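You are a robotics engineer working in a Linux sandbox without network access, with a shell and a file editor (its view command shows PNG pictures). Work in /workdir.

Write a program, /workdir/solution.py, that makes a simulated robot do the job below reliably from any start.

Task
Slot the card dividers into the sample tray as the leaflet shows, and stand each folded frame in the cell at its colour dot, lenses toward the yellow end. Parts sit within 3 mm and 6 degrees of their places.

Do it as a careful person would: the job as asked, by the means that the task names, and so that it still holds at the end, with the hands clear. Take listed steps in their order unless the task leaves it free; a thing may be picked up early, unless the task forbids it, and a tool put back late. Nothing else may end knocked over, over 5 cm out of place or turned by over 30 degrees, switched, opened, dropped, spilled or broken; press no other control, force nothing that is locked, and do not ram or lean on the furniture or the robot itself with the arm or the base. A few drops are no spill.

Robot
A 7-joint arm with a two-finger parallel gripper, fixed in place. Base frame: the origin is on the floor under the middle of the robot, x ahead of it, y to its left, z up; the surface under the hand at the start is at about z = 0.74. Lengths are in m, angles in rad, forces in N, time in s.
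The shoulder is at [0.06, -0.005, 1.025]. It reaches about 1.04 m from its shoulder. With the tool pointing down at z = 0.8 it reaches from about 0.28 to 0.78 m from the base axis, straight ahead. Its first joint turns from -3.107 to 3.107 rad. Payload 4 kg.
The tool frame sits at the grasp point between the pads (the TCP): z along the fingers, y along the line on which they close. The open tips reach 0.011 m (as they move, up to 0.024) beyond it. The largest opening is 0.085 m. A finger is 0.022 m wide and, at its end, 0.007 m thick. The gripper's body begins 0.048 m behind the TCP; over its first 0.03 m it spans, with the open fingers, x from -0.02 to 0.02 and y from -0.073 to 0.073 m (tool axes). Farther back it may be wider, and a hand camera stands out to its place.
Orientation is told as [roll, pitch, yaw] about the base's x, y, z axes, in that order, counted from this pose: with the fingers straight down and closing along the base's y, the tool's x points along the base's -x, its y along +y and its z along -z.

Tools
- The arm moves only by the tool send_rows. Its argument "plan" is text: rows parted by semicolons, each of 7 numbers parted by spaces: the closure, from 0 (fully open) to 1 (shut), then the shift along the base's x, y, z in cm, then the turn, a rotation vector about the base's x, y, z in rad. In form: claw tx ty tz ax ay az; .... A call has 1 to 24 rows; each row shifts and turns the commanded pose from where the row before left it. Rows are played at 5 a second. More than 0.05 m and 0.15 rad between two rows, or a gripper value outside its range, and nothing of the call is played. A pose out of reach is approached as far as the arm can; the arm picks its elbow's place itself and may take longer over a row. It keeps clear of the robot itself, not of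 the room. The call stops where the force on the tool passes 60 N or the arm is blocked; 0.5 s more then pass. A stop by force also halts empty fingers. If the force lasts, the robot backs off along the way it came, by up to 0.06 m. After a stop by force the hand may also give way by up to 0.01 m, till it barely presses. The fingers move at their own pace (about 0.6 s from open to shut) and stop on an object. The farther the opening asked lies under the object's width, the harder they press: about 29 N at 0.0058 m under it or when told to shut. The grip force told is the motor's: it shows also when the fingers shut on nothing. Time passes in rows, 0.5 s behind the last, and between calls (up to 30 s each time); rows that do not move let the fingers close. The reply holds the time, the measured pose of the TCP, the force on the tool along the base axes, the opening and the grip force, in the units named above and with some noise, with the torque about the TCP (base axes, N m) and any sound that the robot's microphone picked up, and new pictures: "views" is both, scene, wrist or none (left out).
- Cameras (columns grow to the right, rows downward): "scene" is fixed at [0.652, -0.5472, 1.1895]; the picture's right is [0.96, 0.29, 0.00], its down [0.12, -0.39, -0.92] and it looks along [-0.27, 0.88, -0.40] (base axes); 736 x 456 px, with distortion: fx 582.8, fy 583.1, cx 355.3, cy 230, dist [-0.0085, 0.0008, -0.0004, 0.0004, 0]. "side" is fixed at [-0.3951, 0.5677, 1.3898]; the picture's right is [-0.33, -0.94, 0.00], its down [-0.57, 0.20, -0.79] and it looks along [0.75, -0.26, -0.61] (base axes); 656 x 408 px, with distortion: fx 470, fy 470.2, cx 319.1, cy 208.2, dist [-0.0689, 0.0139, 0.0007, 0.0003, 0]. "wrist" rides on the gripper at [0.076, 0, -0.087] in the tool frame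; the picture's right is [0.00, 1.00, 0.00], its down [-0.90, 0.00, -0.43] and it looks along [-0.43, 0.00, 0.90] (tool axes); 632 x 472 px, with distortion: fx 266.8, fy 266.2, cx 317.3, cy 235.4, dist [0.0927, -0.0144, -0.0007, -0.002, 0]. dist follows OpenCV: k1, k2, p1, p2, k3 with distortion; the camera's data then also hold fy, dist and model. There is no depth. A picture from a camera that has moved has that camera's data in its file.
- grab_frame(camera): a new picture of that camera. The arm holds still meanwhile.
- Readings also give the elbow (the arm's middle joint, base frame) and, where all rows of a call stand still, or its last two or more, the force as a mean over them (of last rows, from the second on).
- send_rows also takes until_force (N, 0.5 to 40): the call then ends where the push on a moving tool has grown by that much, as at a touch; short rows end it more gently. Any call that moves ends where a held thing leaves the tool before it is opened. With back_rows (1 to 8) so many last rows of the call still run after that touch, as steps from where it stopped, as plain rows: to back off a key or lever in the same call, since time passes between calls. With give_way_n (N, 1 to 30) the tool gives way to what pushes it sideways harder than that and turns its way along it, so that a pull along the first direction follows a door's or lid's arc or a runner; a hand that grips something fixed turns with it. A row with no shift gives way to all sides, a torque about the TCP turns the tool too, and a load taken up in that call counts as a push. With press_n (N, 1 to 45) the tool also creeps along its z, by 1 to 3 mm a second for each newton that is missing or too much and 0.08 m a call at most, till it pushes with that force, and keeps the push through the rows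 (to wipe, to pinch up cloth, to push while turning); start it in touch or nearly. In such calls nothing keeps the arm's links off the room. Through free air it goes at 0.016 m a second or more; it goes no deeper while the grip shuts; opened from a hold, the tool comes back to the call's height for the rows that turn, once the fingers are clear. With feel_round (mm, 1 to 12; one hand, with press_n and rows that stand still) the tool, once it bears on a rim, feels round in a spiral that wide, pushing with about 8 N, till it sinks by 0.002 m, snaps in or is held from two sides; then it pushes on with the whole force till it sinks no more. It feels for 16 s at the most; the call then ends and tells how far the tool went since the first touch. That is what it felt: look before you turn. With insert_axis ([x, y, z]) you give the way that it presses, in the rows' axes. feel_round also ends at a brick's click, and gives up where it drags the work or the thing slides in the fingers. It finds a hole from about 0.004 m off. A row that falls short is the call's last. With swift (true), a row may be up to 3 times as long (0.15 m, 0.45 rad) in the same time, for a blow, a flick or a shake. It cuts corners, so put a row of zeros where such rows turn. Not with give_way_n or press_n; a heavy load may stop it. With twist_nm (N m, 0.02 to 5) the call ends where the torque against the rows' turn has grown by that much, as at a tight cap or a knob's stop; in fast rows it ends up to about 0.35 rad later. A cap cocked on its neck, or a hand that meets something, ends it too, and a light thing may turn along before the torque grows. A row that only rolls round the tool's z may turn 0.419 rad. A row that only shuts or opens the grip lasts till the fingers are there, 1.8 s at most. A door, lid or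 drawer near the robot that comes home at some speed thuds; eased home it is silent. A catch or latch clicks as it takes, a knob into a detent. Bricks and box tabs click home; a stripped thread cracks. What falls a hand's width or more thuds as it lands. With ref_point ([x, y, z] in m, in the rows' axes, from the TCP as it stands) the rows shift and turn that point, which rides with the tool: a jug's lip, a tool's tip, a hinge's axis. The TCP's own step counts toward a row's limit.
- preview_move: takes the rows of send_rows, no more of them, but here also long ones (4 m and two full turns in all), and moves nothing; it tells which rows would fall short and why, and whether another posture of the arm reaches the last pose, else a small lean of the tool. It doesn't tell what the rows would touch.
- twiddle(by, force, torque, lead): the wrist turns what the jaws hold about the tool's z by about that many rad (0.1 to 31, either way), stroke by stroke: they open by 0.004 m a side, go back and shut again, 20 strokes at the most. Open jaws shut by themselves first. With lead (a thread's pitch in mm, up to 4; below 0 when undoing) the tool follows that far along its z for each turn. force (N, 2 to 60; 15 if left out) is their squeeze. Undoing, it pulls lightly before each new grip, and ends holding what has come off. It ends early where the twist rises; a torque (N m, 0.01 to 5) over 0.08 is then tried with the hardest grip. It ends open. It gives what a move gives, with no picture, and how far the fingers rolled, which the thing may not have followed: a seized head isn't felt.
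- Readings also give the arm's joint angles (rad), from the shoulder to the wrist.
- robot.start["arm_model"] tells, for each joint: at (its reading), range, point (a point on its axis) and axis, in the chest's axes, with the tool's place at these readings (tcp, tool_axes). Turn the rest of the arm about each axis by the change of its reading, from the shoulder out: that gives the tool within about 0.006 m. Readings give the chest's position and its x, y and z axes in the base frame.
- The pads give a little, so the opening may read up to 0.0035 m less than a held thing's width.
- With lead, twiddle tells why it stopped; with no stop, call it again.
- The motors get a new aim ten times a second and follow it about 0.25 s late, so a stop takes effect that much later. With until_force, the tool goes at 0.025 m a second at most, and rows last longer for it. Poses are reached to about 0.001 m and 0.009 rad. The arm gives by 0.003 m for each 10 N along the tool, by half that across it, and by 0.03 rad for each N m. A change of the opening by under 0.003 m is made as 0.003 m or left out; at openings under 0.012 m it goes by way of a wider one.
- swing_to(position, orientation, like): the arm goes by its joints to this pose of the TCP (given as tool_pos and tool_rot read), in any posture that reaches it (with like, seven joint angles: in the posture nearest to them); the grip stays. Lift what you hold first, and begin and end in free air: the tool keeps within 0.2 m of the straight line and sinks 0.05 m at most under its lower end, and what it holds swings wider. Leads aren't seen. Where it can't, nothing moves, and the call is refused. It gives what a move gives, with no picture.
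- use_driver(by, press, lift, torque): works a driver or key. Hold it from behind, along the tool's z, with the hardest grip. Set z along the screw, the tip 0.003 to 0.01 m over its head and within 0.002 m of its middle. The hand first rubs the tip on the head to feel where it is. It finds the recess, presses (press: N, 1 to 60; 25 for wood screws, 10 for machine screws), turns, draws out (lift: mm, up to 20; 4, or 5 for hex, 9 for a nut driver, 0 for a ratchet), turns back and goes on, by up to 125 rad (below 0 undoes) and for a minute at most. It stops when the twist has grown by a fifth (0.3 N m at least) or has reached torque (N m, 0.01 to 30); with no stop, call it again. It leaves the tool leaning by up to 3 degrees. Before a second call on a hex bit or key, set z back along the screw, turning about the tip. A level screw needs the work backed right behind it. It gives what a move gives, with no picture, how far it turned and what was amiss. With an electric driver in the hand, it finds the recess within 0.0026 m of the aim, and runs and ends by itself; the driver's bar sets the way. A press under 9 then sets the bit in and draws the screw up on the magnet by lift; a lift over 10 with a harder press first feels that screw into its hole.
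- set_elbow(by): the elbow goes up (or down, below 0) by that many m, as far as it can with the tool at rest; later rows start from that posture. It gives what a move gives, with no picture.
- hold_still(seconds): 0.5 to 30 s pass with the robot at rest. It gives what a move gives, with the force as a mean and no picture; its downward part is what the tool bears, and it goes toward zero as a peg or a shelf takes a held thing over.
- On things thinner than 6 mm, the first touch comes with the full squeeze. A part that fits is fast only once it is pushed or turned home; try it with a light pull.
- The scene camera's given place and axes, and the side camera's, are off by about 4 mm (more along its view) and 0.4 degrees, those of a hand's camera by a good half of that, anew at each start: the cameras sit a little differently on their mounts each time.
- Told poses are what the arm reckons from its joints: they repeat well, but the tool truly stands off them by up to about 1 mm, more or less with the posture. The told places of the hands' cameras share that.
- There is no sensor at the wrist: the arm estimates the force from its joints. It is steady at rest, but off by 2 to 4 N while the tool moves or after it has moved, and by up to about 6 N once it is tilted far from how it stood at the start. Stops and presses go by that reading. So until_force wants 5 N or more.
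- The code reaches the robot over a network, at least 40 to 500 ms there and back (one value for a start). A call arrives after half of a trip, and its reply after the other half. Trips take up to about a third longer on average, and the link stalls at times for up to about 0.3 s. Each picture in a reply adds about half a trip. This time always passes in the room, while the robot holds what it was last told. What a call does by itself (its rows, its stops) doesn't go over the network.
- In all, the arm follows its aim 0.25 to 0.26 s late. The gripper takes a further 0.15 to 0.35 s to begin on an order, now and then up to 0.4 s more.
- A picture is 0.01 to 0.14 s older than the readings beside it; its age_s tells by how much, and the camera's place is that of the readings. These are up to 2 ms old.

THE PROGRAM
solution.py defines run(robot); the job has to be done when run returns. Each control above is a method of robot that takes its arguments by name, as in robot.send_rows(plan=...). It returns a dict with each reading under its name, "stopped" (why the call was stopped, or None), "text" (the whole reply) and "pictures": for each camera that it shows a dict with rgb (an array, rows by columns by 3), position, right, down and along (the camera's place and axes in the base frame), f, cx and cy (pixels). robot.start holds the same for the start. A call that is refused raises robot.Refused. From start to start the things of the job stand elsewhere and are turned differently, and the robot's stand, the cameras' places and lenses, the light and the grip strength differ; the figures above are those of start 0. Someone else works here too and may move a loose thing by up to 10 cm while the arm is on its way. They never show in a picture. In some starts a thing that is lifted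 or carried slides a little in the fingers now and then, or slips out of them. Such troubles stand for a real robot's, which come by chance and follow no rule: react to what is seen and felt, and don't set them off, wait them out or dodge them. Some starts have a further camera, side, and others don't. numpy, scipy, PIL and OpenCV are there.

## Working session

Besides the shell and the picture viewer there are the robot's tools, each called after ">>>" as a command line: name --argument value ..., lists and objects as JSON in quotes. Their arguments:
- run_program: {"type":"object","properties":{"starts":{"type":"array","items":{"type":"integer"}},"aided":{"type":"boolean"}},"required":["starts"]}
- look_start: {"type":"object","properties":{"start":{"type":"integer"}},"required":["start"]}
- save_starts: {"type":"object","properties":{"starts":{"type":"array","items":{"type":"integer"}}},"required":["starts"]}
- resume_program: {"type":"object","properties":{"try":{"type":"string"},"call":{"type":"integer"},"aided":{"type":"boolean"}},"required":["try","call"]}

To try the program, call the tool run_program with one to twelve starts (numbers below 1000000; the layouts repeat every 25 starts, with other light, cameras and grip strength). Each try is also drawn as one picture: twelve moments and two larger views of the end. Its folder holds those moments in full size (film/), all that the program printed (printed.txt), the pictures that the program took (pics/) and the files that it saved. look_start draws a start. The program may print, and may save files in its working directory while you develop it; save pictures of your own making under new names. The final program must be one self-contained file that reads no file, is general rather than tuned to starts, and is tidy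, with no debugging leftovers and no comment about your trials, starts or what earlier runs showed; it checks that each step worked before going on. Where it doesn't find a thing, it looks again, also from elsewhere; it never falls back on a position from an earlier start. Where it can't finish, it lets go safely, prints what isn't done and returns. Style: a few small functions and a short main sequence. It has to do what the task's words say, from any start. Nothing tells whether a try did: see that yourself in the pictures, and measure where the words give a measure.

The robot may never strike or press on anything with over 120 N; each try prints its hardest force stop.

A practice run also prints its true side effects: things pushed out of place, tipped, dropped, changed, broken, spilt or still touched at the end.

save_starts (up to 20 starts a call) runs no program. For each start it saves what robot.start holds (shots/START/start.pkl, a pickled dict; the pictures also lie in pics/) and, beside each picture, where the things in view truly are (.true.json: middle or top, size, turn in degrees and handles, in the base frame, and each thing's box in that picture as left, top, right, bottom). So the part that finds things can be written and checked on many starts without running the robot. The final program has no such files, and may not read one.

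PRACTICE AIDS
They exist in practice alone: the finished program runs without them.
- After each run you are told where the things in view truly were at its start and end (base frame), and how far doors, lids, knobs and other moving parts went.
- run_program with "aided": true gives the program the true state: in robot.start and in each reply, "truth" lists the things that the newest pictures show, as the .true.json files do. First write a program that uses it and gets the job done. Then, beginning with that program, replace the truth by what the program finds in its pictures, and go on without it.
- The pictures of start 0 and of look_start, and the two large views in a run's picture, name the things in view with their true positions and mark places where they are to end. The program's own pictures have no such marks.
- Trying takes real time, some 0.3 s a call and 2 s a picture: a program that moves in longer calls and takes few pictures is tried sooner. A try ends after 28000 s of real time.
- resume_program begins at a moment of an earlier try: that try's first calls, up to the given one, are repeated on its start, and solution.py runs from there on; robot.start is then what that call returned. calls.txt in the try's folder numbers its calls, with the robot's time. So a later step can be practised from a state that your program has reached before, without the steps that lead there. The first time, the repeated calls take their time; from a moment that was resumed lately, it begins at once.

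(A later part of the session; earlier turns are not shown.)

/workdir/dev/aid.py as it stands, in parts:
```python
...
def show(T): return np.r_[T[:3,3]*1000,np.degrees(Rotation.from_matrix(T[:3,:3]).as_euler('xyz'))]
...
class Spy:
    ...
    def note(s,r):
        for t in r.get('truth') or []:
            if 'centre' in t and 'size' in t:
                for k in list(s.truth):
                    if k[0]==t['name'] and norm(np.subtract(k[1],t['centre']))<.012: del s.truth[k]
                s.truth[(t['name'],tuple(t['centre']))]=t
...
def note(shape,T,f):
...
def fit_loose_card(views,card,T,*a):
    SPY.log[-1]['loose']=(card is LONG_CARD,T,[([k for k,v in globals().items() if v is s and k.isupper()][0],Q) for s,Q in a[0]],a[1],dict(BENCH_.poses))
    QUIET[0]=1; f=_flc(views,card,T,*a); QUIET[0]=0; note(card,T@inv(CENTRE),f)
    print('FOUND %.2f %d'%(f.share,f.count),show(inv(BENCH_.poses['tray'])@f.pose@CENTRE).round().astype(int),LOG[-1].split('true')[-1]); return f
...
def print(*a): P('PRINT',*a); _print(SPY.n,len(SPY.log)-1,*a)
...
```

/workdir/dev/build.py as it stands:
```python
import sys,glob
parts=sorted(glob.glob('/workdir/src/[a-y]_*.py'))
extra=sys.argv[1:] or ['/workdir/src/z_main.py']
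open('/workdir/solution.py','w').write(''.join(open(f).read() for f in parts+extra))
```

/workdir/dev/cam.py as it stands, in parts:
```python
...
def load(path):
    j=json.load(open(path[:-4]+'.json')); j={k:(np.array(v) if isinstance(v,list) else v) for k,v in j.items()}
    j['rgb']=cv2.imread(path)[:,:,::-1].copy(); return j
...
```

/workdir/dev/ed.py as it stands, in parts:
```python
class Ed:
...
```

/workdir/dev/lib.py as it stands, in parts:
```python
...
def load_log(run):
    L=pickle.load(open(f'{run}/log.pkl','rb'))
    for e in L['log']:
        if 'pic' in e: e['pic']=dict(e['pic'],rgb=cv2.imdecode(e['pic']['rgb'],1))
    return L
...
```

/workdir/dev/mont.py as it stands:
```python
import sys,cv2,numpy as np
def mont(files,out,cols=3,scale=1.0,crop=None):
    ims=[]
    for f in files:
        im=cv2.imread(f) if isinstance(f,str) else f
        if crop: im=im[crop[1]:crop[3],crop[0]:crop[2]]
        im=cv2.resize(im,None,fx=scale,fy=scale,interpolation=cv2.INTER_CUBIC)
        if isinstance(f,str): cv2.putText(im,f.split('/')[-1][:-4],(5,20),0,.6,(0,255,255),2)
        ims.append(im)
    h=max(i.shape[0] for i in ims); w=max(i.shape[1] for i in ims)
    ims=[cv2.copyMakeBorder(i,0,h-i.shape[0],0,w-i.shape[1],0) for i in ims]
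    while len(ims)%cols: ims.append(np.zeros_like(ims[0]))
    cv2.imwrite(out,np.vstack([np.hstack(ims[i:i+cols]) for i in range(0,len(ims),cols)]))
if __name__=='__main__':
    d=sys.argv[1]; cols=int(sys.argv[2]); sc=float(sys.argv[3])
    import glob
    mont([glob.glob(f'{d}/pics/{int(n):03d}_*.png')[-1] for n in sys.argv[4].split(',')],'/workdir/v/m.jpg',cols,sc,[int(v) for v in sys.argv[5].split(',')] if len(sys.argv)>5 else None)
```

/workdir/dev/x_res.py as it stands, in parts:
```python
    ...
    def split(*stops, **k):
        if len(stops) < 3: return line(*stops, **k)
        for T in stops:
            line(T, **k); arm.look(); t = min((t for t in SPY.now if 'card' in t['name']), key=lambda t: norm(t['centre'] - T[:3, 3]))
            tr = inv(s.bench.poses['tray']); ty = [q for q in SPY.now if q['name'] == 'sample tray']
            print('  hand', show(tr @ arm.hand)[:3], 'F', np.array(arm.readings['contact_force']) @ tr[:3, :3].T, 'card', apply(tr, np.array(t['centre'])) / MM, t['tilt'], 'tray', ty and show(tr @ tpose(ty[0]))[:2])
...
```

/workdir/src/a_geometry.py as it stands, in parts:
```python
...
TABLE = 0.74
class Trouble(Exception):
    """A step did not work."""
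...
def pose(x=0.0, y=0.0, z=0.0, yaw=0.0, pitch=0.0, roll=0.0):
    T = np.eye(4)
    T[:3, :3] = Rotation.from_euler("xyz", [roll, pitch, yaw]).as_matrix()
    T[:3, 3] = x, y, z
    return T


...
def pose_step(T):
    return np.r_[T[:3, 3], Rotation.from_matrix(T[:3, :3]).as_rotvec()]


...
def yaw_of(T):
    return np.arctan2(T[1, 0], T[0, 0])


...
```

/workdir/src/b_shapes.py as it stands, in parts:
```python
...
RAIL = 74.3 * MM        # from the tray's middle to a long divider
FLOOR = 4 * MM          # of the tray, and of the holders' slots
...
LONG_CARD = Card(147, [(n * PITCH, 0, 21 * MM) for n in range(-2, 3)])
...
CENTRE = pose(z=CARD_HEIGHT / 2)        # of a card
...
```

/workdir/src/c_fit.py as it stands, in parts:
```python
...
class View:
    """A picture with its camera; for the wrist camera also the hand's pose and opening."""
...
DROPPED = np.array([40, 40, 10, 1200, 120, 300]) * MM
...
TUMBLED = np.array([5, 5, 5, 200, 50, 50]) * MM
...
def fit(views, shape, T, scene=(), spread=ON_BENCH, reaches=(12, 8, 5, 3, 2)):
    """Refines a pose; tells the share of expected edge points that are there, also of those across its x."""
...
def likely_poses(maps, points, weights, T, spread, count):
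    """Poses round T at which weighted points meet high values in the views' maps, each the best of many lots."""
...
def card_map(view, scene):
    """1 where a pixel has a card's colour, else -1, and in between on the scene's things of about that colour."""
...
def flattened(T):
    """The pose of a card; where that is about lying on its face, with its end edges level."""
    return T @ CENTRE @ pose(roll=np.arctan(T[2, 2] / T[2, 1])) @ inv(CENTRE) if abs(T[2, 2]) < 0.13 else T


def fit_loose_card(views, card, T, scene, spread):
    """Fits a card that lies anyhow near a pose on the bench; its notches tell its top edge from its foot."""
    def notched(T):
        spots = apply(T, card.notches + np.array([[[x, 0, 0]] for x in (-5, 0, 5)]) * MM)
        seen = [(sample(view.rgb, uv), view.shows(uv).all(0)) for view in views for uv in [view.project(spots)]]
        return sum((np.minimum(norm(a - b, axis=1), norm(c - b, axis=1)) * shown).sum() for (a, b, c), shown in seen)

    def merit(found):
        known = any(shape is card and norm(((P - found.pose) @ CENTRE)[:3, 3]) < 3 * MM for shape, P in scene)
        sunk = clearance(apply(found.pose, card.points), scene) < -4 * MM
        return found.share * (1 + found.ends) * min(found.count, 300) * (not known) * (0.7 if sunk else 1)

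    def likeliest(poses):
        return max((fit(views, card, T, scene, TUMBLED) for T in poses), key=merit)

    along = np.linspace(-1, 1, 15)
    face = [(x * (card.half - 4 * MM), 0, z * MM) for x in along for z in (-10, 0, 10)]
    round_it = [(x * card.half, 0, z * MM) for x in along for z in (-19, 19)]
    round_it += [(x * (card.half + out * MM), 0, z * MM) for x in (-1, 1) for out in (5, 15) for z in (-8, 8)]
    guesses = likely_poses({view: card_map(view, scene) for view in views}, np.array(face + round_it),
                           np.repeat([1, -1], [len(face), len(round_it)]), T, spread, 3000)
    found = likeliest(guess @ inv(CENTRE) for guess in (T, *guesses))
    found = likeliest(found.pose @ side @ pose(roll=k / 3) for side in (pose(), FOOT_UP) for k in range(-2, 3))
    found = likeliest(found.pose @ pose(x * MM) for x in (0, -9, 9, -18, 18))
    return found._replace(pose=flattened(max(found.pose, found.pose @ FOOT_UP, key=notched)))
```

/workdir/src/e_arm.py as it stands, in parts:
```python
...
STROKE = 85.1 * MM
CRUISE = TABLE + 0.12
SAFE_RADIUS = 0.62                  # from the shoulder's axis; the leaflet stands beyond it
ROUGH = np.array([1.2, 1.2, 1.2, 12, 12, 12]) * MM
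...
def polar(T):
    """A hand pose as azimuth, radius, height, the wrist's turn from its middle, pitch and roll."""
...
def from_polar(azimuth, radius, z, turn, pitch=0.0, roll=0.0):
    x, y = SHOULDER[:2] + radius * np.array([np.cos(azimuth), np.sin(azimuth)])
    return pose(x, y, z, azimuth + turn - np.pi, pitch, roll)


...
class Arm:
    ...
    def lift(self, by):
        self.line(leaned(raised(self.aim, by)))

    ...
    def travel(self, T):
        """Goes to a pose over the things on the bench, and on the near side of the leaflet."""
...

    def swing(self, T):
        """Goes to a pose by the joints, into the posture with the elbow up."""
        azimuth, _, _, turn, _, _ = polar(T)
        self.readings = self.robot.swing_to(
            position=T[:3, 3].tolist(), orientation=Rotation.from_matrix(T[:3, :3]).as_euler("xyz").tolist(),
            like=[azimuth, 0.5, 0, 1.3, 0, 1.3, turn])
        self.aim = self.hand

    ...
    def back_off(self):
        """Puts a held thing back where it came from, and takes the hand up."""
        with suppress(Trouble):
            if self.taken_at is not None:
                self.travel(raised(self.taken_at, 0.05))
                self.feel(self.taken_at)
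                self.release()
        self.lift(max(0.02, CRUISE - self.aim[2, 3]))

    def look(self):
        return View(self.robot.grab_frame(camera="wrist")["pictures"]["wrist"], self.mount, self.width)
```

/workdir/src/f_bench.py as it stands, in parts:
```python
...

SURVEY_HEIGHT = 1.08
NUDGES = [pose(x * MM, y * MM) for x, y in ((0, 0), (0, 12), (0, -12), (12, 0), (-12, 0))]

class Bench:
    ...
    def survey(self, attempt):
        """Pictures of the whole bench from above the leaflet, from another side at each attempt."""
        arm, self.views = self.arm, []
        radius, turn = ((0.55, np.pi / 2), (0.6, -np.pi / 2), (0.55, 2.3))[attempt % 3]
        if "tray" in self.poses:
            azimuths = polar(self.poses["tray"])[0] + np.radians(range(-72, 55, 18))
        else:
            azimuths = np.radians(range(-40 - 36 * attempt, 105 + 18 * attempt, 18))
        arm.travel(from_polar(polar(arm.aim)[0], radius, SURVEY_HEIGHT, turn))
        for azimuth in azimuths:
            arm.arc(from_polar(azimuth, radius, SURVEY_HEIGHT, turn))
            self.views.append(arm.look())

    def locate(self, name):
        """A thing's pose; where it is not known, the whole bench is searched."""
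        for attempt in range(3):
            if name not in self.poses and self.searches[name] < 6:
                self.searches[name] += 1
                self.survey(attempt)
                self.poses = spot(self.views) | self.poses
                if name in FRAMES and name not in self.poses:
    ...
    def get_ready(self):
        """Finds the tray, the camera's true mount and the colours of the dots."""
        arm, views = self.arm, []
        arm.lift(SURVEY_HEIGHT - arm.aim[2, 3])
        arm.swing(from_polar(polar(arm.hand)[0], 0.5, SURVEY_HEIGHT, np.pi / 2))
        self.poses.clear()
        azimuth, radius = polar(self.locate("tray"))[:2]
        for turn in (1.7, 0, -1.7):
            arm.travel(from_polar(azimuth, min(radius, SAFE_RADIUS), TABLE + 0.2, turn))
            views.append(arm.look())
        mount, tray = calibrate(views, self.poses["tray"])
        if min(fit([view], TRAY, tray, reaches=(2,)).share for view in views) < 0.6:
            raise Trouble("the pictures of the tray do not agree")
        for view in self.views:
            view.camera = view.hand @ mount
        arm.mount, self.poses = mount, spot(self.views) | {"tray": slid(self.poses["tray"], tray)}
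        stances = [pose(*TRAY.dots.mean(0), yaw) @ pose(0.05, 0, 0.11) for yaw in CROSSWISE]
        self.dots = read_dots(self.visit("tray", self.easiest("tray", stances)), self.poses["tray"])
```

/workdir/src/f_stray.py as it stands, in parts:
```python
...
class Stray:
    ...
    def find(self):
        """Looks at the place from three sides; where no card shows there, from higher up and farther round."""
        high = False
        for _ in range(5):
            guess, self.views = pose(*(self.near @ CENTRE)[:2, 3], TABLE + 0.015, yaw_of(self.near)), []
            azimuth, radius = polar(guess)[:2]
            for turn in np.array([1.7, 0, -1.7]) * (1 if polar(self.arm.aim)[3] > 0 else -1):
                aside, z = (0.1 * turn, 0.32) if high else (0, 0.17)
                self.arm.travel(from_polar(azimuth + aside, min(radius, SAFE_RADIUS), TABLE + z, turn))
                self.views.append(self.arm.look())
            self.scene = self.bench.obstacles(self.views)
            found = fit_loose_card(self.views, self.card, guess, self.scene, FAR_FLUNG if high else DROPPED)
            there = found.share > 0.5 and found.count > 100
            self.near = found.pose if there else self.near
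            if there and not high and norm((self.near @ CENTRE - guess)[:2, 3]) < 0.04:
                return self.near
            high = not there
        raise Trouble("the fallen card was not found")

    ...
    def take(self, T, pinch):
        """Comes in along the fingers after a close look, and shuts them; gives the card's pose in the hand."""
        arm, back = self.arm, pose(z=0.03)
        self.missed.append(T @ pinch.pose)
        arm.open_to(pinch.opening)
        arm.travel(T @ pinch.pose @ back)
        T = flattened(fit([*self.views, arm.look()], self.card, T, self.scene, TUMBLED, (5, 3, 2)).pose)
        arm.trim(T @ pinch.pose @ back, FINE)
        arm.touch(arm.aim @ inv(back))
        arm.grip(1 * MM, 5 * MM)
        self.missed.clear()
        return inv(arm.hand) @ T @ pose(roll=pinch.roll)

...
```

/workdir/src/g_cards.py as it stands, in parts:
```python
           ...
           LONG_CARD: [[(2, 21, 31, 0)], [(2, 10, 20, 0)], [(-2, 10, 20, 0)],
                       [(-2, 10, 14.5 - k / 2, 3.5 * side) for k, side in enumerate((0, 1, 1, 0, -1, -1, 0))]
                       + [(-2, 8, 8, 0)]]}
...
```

View /workdir/v/m.jpg

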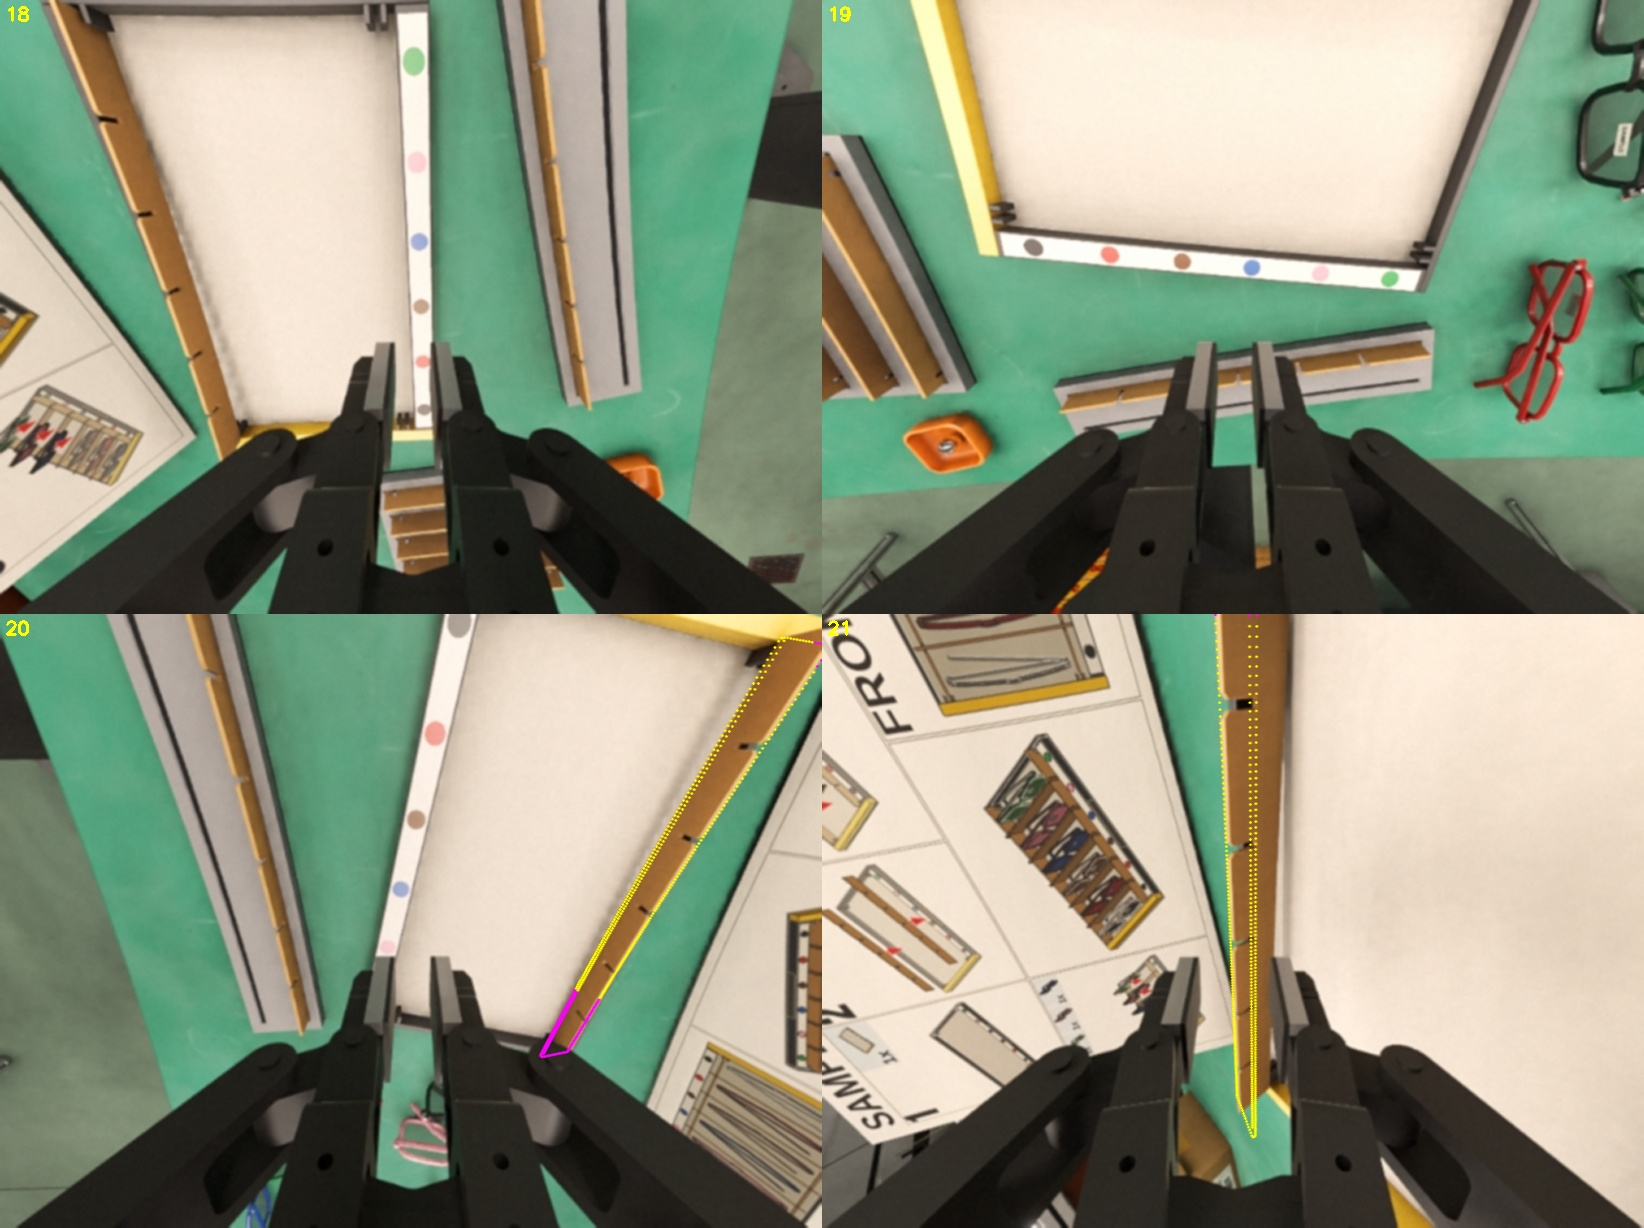

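```bash
cd /workdir/dev; cat > t_post.py <<'EOF'
from lib import *
for run in sorted(sum([glob.glob(f'/workdir/runs/{r}*') for r in sys.argv[1:]],[])):
    if not os.path.exists(run+'/log.pkl'): continue
    L=pickle.load(open(run+'/log.pkl','rb')); J=np.array([m['joint angles'] for n,t,m in L['moves'] if 'joint angles' in m][2:])
    if not len(J): continue
    txt=open(run+'/log.txt').read()
    sh=[float(l.split()[4]) for l in txt.split('\n') if 'recover/take ' in l and 'card' in l.split()[3]]
    print(run[-11:],'j3 %.1f..%.1f j4 %.1f..%.1f j5 %.1f..%.1f j6 %.1f..%.1f'%tuple(np.array([J.min(0),J.max(0)]).T[2:6].ravel()),'SHORT',txt.count('SHORT'),'notthere',txt.count('did not get there'),sh)
L=pickle.load(open('/workdir/runs/041_start119/log.pkl','rb'))
for n,t,m in L['moves']:
    if 50<n<86: print(n,t,m['joint angles'],m['tool_rot'])
EOF
python3 t_post.py 021 022 036 037 038 040 041
```

```text
021_start23 j3 -0.2..1.0 j4 0.3..1.9 j5 -1.0..0.1 j6 0.6..1.6 SHORT 0 notthere 0 []
021_start31 j3 -0.3..1.2 j4 0.4..2.4 j5 -1.0..0.2 j6 0.4..1.7 SHORT 0 notthere 0 []
021_start32 j3 -0.3..1.3 j4 0.4..2.4 j5 -1.5..0.2 j6 -1.5..1.6 SHORT 0 notthere 0 []
021_start43 j3 -0.3..1.5 j4 0.4..2.1 j5 -1.2..0.2 j6 0.4..1.7 SHORT 0 notthere 0 []
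/022_start1 j3 -0.3..0.8 j4 0.4..2.1 j5 -0.7..0.2 j6 0.5..1.6 SHORT 0 notthere 0 []
/022_start2 j3 -0.5..0.7 j4 0.4..1.9 j5 -0.5..0.3 j6 0.6..1.6 SHORT 0 notthere 0 []
/022_start3 j3 -0.5..0.6 j4 0.9..2.1 j5 -0.5..0.3 j6 0.5..1.6 SHORT 0 notthere 0 []
/022_start4 j3 -0.5..0.9 j4 0.9..2.4 j5 -0.8..0.4 j6 0.4..1.6 SHORT 0 notthere 0 []
/036_start5 j3 -0.5..0.3 j4 1.3..1.7 j5 -0.5..0.4 j6 0.8..1.2 SHORT 0 notthere 0 []
037_start19 j3 -1.3..0.6 j4 0.3..2.5 j5 -0.5..2.6 j6 0.7..2.0 SHORT 0 notthere 0 [0.71, 0.93, 0.69, 0.79, 0.67, 0.85, 0.91]
/037_start5 j3 -0.7..0.9 j4 0.8..2.3 j5 -0.8..0.4 j6 -0.9..1.9 SHORT 0 notthere 0 [0.97, 0.94, 0.81, 0.85, 0.89, 0.71, 0.77, 0.79]
/037_start8 j3 -0.9..1.0 j4 0.1..2.3 j5 -1.9..0.7 j6 0.4..2.1 SHORT 1 notthere 0 [0.81, 0.97, 0.99, 0.77, 0.82, 0.78, 0.52, 0.85]
038_start10 j3 -0.5..1.0 j4 0.5..2.5 j5 -1.0..0.3 j6 -0.8..1.7 SHORT 0 notthere 0 [0.82, 0.79, 0.87]
038_start16 j3 -1.3..0.9 j4 0.4..2.4 j5 -0.9..2.3 j6 -0.7..2.1 SHORT 3 notthere 0 [0.83, 0.77, 0.86, 0.85, 0.67, 0.98, 0.99, 0.93, 0.94, 0.87, 0.73]
038_start19 j3 -0.4..0.8 j4 0.4..1.7 j5 -1.2..0.2 j6 0.8..1.6 SHORT 0 notthere 0 [0.94, 0.7, 0.8, 0.97, 0.91, 0.87, 0.87, 0.91, 0.83]
038_start24 j3 -0.4..0.8 j4 0.9..2.3 j5 -0.7..0.2 j6 0.3..1.6 SHORT 0 notthere 0 [0.8, 0.88, 0.92]
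40_start110 j3 -0.5..1.0 j4 0.4..2.3 j5 -0.8..0.3 j6 0.3..1.6 SHORT 0 notthere 0 []
40_start119 j3 -0.4..1.2 j4 0.4..1.7 j5 -0.9..0.2 j6 -0.7..1.6 SHORT 0 notthere 0 [0.59, 0.94]
40_start138 j3 -0.3..0.9 j4 0.4..2.2 j5 -0.8..0.3 j6 0.3..1.6 SHORT 0 notthere 0 [0.78, 0.87, 0.88, 0.86, 0.82, 0.98, 0.85]
41_start110 j3 -0.5..1.0 j4 0.9..2.3 j5 -0.8..0.3 j6 0.3..1.7 SHORT 0 notthere 0 [0.76]
41_start119 j3 -2.1..0.6 j4 0.4..1.7 j5 -2.3..0.2 j6 -2.1..1.6 SHORT 1 notthere 2 [0.5]
41_start138 j3 -0.3..0.8 j4 0.7..2.0 j5 -0.7..0.2 j6 0.5..1.6 SHORT 0 notthere 0 [0.87]
041_start24 j3 -0.4..0.7 j4 0.9..2.2 j5 -0.6..0.2 j6 0.5..1.6 SHORT 0 notthere 0 []
52 recover/find/travel [0.949, 0.89, 0.581, 1.0, -0.447, 1.365, -1.443] [0.0, 0.003, 2.157]
54 recover/find/travel [0.796, 0.852, 0.209, 0.99, -0.164, 1.316, 0.101] [-0.002, -0.001, -2.426]
56 recover/find/travel [0.625, 0.859, -0.194, 0.988, 0.15, 1.304, 1.621] [0.003, 0.002, -0.728]
58 recover/take/open_to [0.625, 0.859, -0.195, 0.988, 0.15, 1.304, 1.625] [0.004, 0.001, -0.726]
59 recover/take/travel [0.888, 0.869, 0.478, 1.009, -0.368, 1.337, -1.054] [-0.002, 0.002, 2.566]
60 recover/take/travel [0.089, 1.168, -0.894, 1.689, -0.588, -0.499, -0.435] [-0.909, -0.162, 2.297]
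62 recover/take/trim [0.202, 1.122, -0.831, 1.7, -0.686, -0.635, -0.436] [-0.902, -0.069, 2.224]
63 recover/take/trim [0.213, 1.117, -0.82, 1.691, -0.705, -0.628, -0.426] [-0.895, -0.061, 2.223]
64 recover/take/touch/feel [0.241, 1.162, -0.796, 1.613, -0.705, -0.599, -0.408] [-0.895, -0.061, 2.223]
65 recover/take/touch [0.248, 1.168, -0.792, 1.599, -0.707, -0.593, -0.403] [-0.895, -0.061, 2.223]
66 recover/take/grip/open_to [0.246, 1.168, -0.792, 1.599, -0.707, -0.593, -0.403] [-0.895, -0.061, 2.223]
67 recover/take/grip/open_to [0.246, 1.168, -0.792, 1.599, -0.707, -0.593, -0.403] [-0.895, -0.061, 2.223]
68 back_off/lift [0.269, 1.012, -0.747, 1.602, -0.897, -0.497, -0.323] [-0.895, -0.063, 2.223]
69 is_home/is_home/visit/travel [0.536, 1.319, -1.178, 0.452, -1.969, -1.381, 2.812] [-0.026, 0.256, -2.52]
70 is_home/is_home/visit/travel [0.543, 1.344, -1.175, 0.433, -1.967, -1.379, 2.819] [-0.023, 0.243, -2.522]
72 recover/find/travel [0.344, 1.033, -1.005, 0.97, -2.32, -1.482, 1.018] [-0.002, 0.005, 2.136]
74 recover/find/travel [0.295, 1.129, -1.267, 0.97, -2.1, -1.585, 2.637] [-0.002, 0.004, -2.445]
76 recover/find/travel [0.302, 1.363, -1.81, 0.963, -1.611, -1.883, 3.061] [0.0, 0.0, -1.924]
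77 back_off/lift [0.353, 1.433, -2.068, 0.949, -1.386, -2.051, 3.068] [-0.002, 0.004, -1.925]
78 is_home/is_home/visit/travel [0.534, 1.419, -1.574, 0.44, -1.569, -1.471, 2.787] [-0.024, 0.245, -2.524]
80 take/open_to [0.532, 1.421, -1.576, 0.442, -1.567, -1.471, 2.787] [-0.023, 0.245, -2.522]
81 take/visit/travel [-0.005, 1.299, -1.564, 1.445, -1.84, -1.597, 1.023] [-0.003, 0.002, 2.466]
83 take/trim [-0.009, 1.365, -1.522, 1.484, -1.778, -1.541, 1.0] [-0.002, 0.002, 2.466]
85 take/pinch/trim [-0.007, 1.396, -1.489, 1.497, -1.749, -1.503, 0.991] [-0.002, 0.002, 2.468]
```

```bash
cd /workdir/dev; PYTHONPATH=. python3 - <<'EOF'
from ed import Ed
with Ed('src/g_cards.py') as r:
    r("3.5 * side","2.5 * side")
with Ed('src/c_fit.py') as r:
    r('''def fit_loose_card(views, card, T, scene, spread):
    """Fits a card that lies anyhow near a pose on the bench; its notches tell its top edge from its foot."""''',
      '''def fit_loose_card(views, card, near, scene, spread):
    """Fits a card that lies anyhow near a pose, or under it; its notches tell its top edge from its foot."""''')
    r("""    guesses = likely_poses({view: card_map(view, scene) for view in views}, np.array(face + round_it),
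                           np.repeat([1, -1], [len(face), len(round_it)]), T, spread, 3000)
    found = likeliest(guess @ inv(CENTRE) for guess in (T, *guesses))
""","""    below = pose(*(near @ CENTRE)[:2, 3], TABLE + 0.015, yaw_of(near))
    guesses = likely_poses({view: card_map(view, scene) for view in views}, np.array(face + round_it),
                           np.repeat([1, -1], [len(face), len(round_it)]), below, spread, 3000)
    found = likeliest([near, *(guess @ inv(CENTRE) for guess in (below, *guesses))])
""")
with Ed('src/f_stray.py') as r:
    r("""            guess, self.views = pose(*(self.near @ CENTRE)[:2, 3], TABLE + 0.015, yaw_of(self.near)), []
""","""            guess, self.views = self.near @ CENTRE, []
""")
    r("""                aside, z = (0.1 * turn, 0.32) if high else (0, 0.17)
                self.arm.travel(from_polar(azimuth + aside, min(radius, SAFE_RADIUS), TABLE + z, turn))
""","""                aside, z = (0.1 * turn, 0.32) if high else (0, 0.17)
                out = min(radius, SAFE_RADIUS) if high or turn else radius
                self.arm.travel(from_polar(azimuth + aside, out, TABLE + z, turn))
""")
    r("fit_loose_card(self.views, self.card, guess,","fit_loose_card(self.views, self.card, self.near,")
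    r("""        T = flattened(fit([*self.views, arm.look()], self.card, T, self.scene, TUMBLED, (5, 3, 2)).pose)
""","""        self.views.append(arm.look())
        found = fit(self.views, self.card, T, self.scene, TUMBLED, (5, 3, 2))
        if found.share < 0.62:
            found = fit_loose_card(self.views, self.card, T, self.scene, DROPPED)
            if norm(pose_step(inv(T) @ found.pose)[3:]) > 0.25:
                self.near = found.pose
                raise Trouble("the fallen card did not lie as it seemed")
        T = flattened(found.pose)
""")
with Ed('src/e_arm.py') as r:
    r('''    def swing(self, T):
        """Goes to a pose by the joints, into the posture with the elbow up."""
        azimuth, _, _, turn, _, _ = polar(T)
        self.readings = self.robot.swing_to(
            position=T[:3, 3].tolist(), orientation=Rotation.from_matrix(T[:3, :3]).as_euler("xyz").tolist(),
            like=[azimuth, 0.5, 0, 1.3, 0, 1.3, turn])
''','''    def unwind(self):
        """Swings by the joints, high over the bench, into the posture with the elbow up."""
        self.lift(SURVEY_HEIGHT - self.aim[2, 3])
        azimuth = polar(self.hand)[0]
        T = from_polar(azimuth, 0.5, SURVEY_HEIGHT, np.pi / 2)
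        self.readings = self.robot.swing_to(
            position=T[:3, 3].tolist(), orientation=[0, 0, yaw_of(T)], like=[azimuth, 0.5, 0, 1.3, 0, 1.3, np.pi / 2])
''')
    r('''        """Puts a held thing back where it came from, and takes the hand up."""''','''        """Puts a held thing back where it came from, takes the hand up, and rights a wrist that has bent over."""''')
    r("""        self.lift(max(0.02, CRUISE - self.aim[2, 3]))
""","""        self.lift(max(0.02, CRUISE - self.aim[2, 3]))
        if self.readings["joint angles"][5] < 0 and self.taken_at is None:
            azimuth, _, _, turn, _, _ = polar(self.aim)
            with suppress(Trouble):
                self.travel(from_polar(azimuth, 0.5, SURVEY_HEIGHT, turn))
            self.unwind()
""")
    r("CRUISE = TABLE + 0.12\n","CRUISE, SURVEY_HEIGHT = TABLE + 0.12, TABLE + 0.34\n")
with Ed('src/f_bench.py') as r:
    r("SURVEY_HEIGHT = 1.08\n","")
    r("""        arm.lift(SURVEY_HEIGHT - arm.aim[2, 3])
        arm.swing(from_polar(polar(arm.hand)[0], 0.5, SURVEY_HEIGHT, np.pi / 2))
""","""        arm.unwind()
""")
with Ed('dev/aid.py') as r:
    r("note(card,T@inv(CENTRE),f)","note(card,T,f)")
EOF
cat > t_loose2.py <<'EOF'
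from lib import *
for run,n,k in (('041_start119',20,3),('041_start119',21,4),('040_start119',20,3),('040_start119',21,4)):
    L=load_log('/workdir/runs/'+run); e=L['log'][20]; lng,T,sc,spread,poses=e['loose']; sc=[(globals()[s],Q) for s,Q in sc]
    views=[View(x['pic'],L['mount'],x['width']) for x in L['log'][n-k+1:n+1]]
    near=poses['tray']@pose(0,RAIL,FLOOR,np.pi)@pose(-.002,0,.008,roll=-.19)
    for nr in (near,near@pose(roll=.38),[f for f in e['fits'] if f[0]=='lcard'][-1][2]):
        f=fit_loose_card(views,LONG_CARD,nr,sc,DROPPED); print(run,n,f.share.round(2),f.count,show(inv(poses['tray'])@f.pose@CENTRE).round())
EOF
python3 t_loose2.py
```

```text
041_start119 20 0.95 347 [  10.   67.   33.   -1.   -3. -179.]
041_start119 20 0.95 349 [  10.   67.   33.   -1.   -3. -179.]
041_start119 20 0.75 305 [  10.   63.   39.  -72.   -9. -174.]
041_start119 21 0.84 463 [  -3.   76.   21.    3.   -3. -179.]
041_start119 21 0.84 465 [  -3.   76.   21.    3.   -3. -179.]
041_start119 21 0.84 464 [  -3.   76.   21.    3.   -3. -179.]
040_start119 20 0.97 394 [   0.   72.   29.    0.   -3. -180.]
040_start119 20 0.97 394 [   0.   72.   29.    0.   -3. -180.]
040_start119 20 0.97 394 [   0.   72.   29.    0.   -3. -180.]
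040_start119 21 0.91 581 [ -2.  77.  23.   2.  -3. 180.]
040_start119 21 0.91 581 [ -2.  77.  23.   2.  -3. 180.]
040_start119 21 0.91 582 [ -2.  77.  23.   2.  -3. 180.]
```

```bash
cd /workdir; python3 dev/build.py src/z_main.py dev/aid.py; cat > dev/t_sum.py <<'EOF'
from lib import *
# end state per run, from the last truth that the pictures showed
for run in sorted(sum([glob.glob(f'/workdir/runs/{r}*') for r in sys.argv[1:]],[])):
    if not os.path.exists(run+'/log.pkl'): continue
    txt=open(run+'/log.txt').read().split('\n')
    print(run[-12:],[l.split()[4]+('s' if 'stopped' in l else '') for l in txt if 'insert/feel' in l])
EOF
```

```text
(no output)
```

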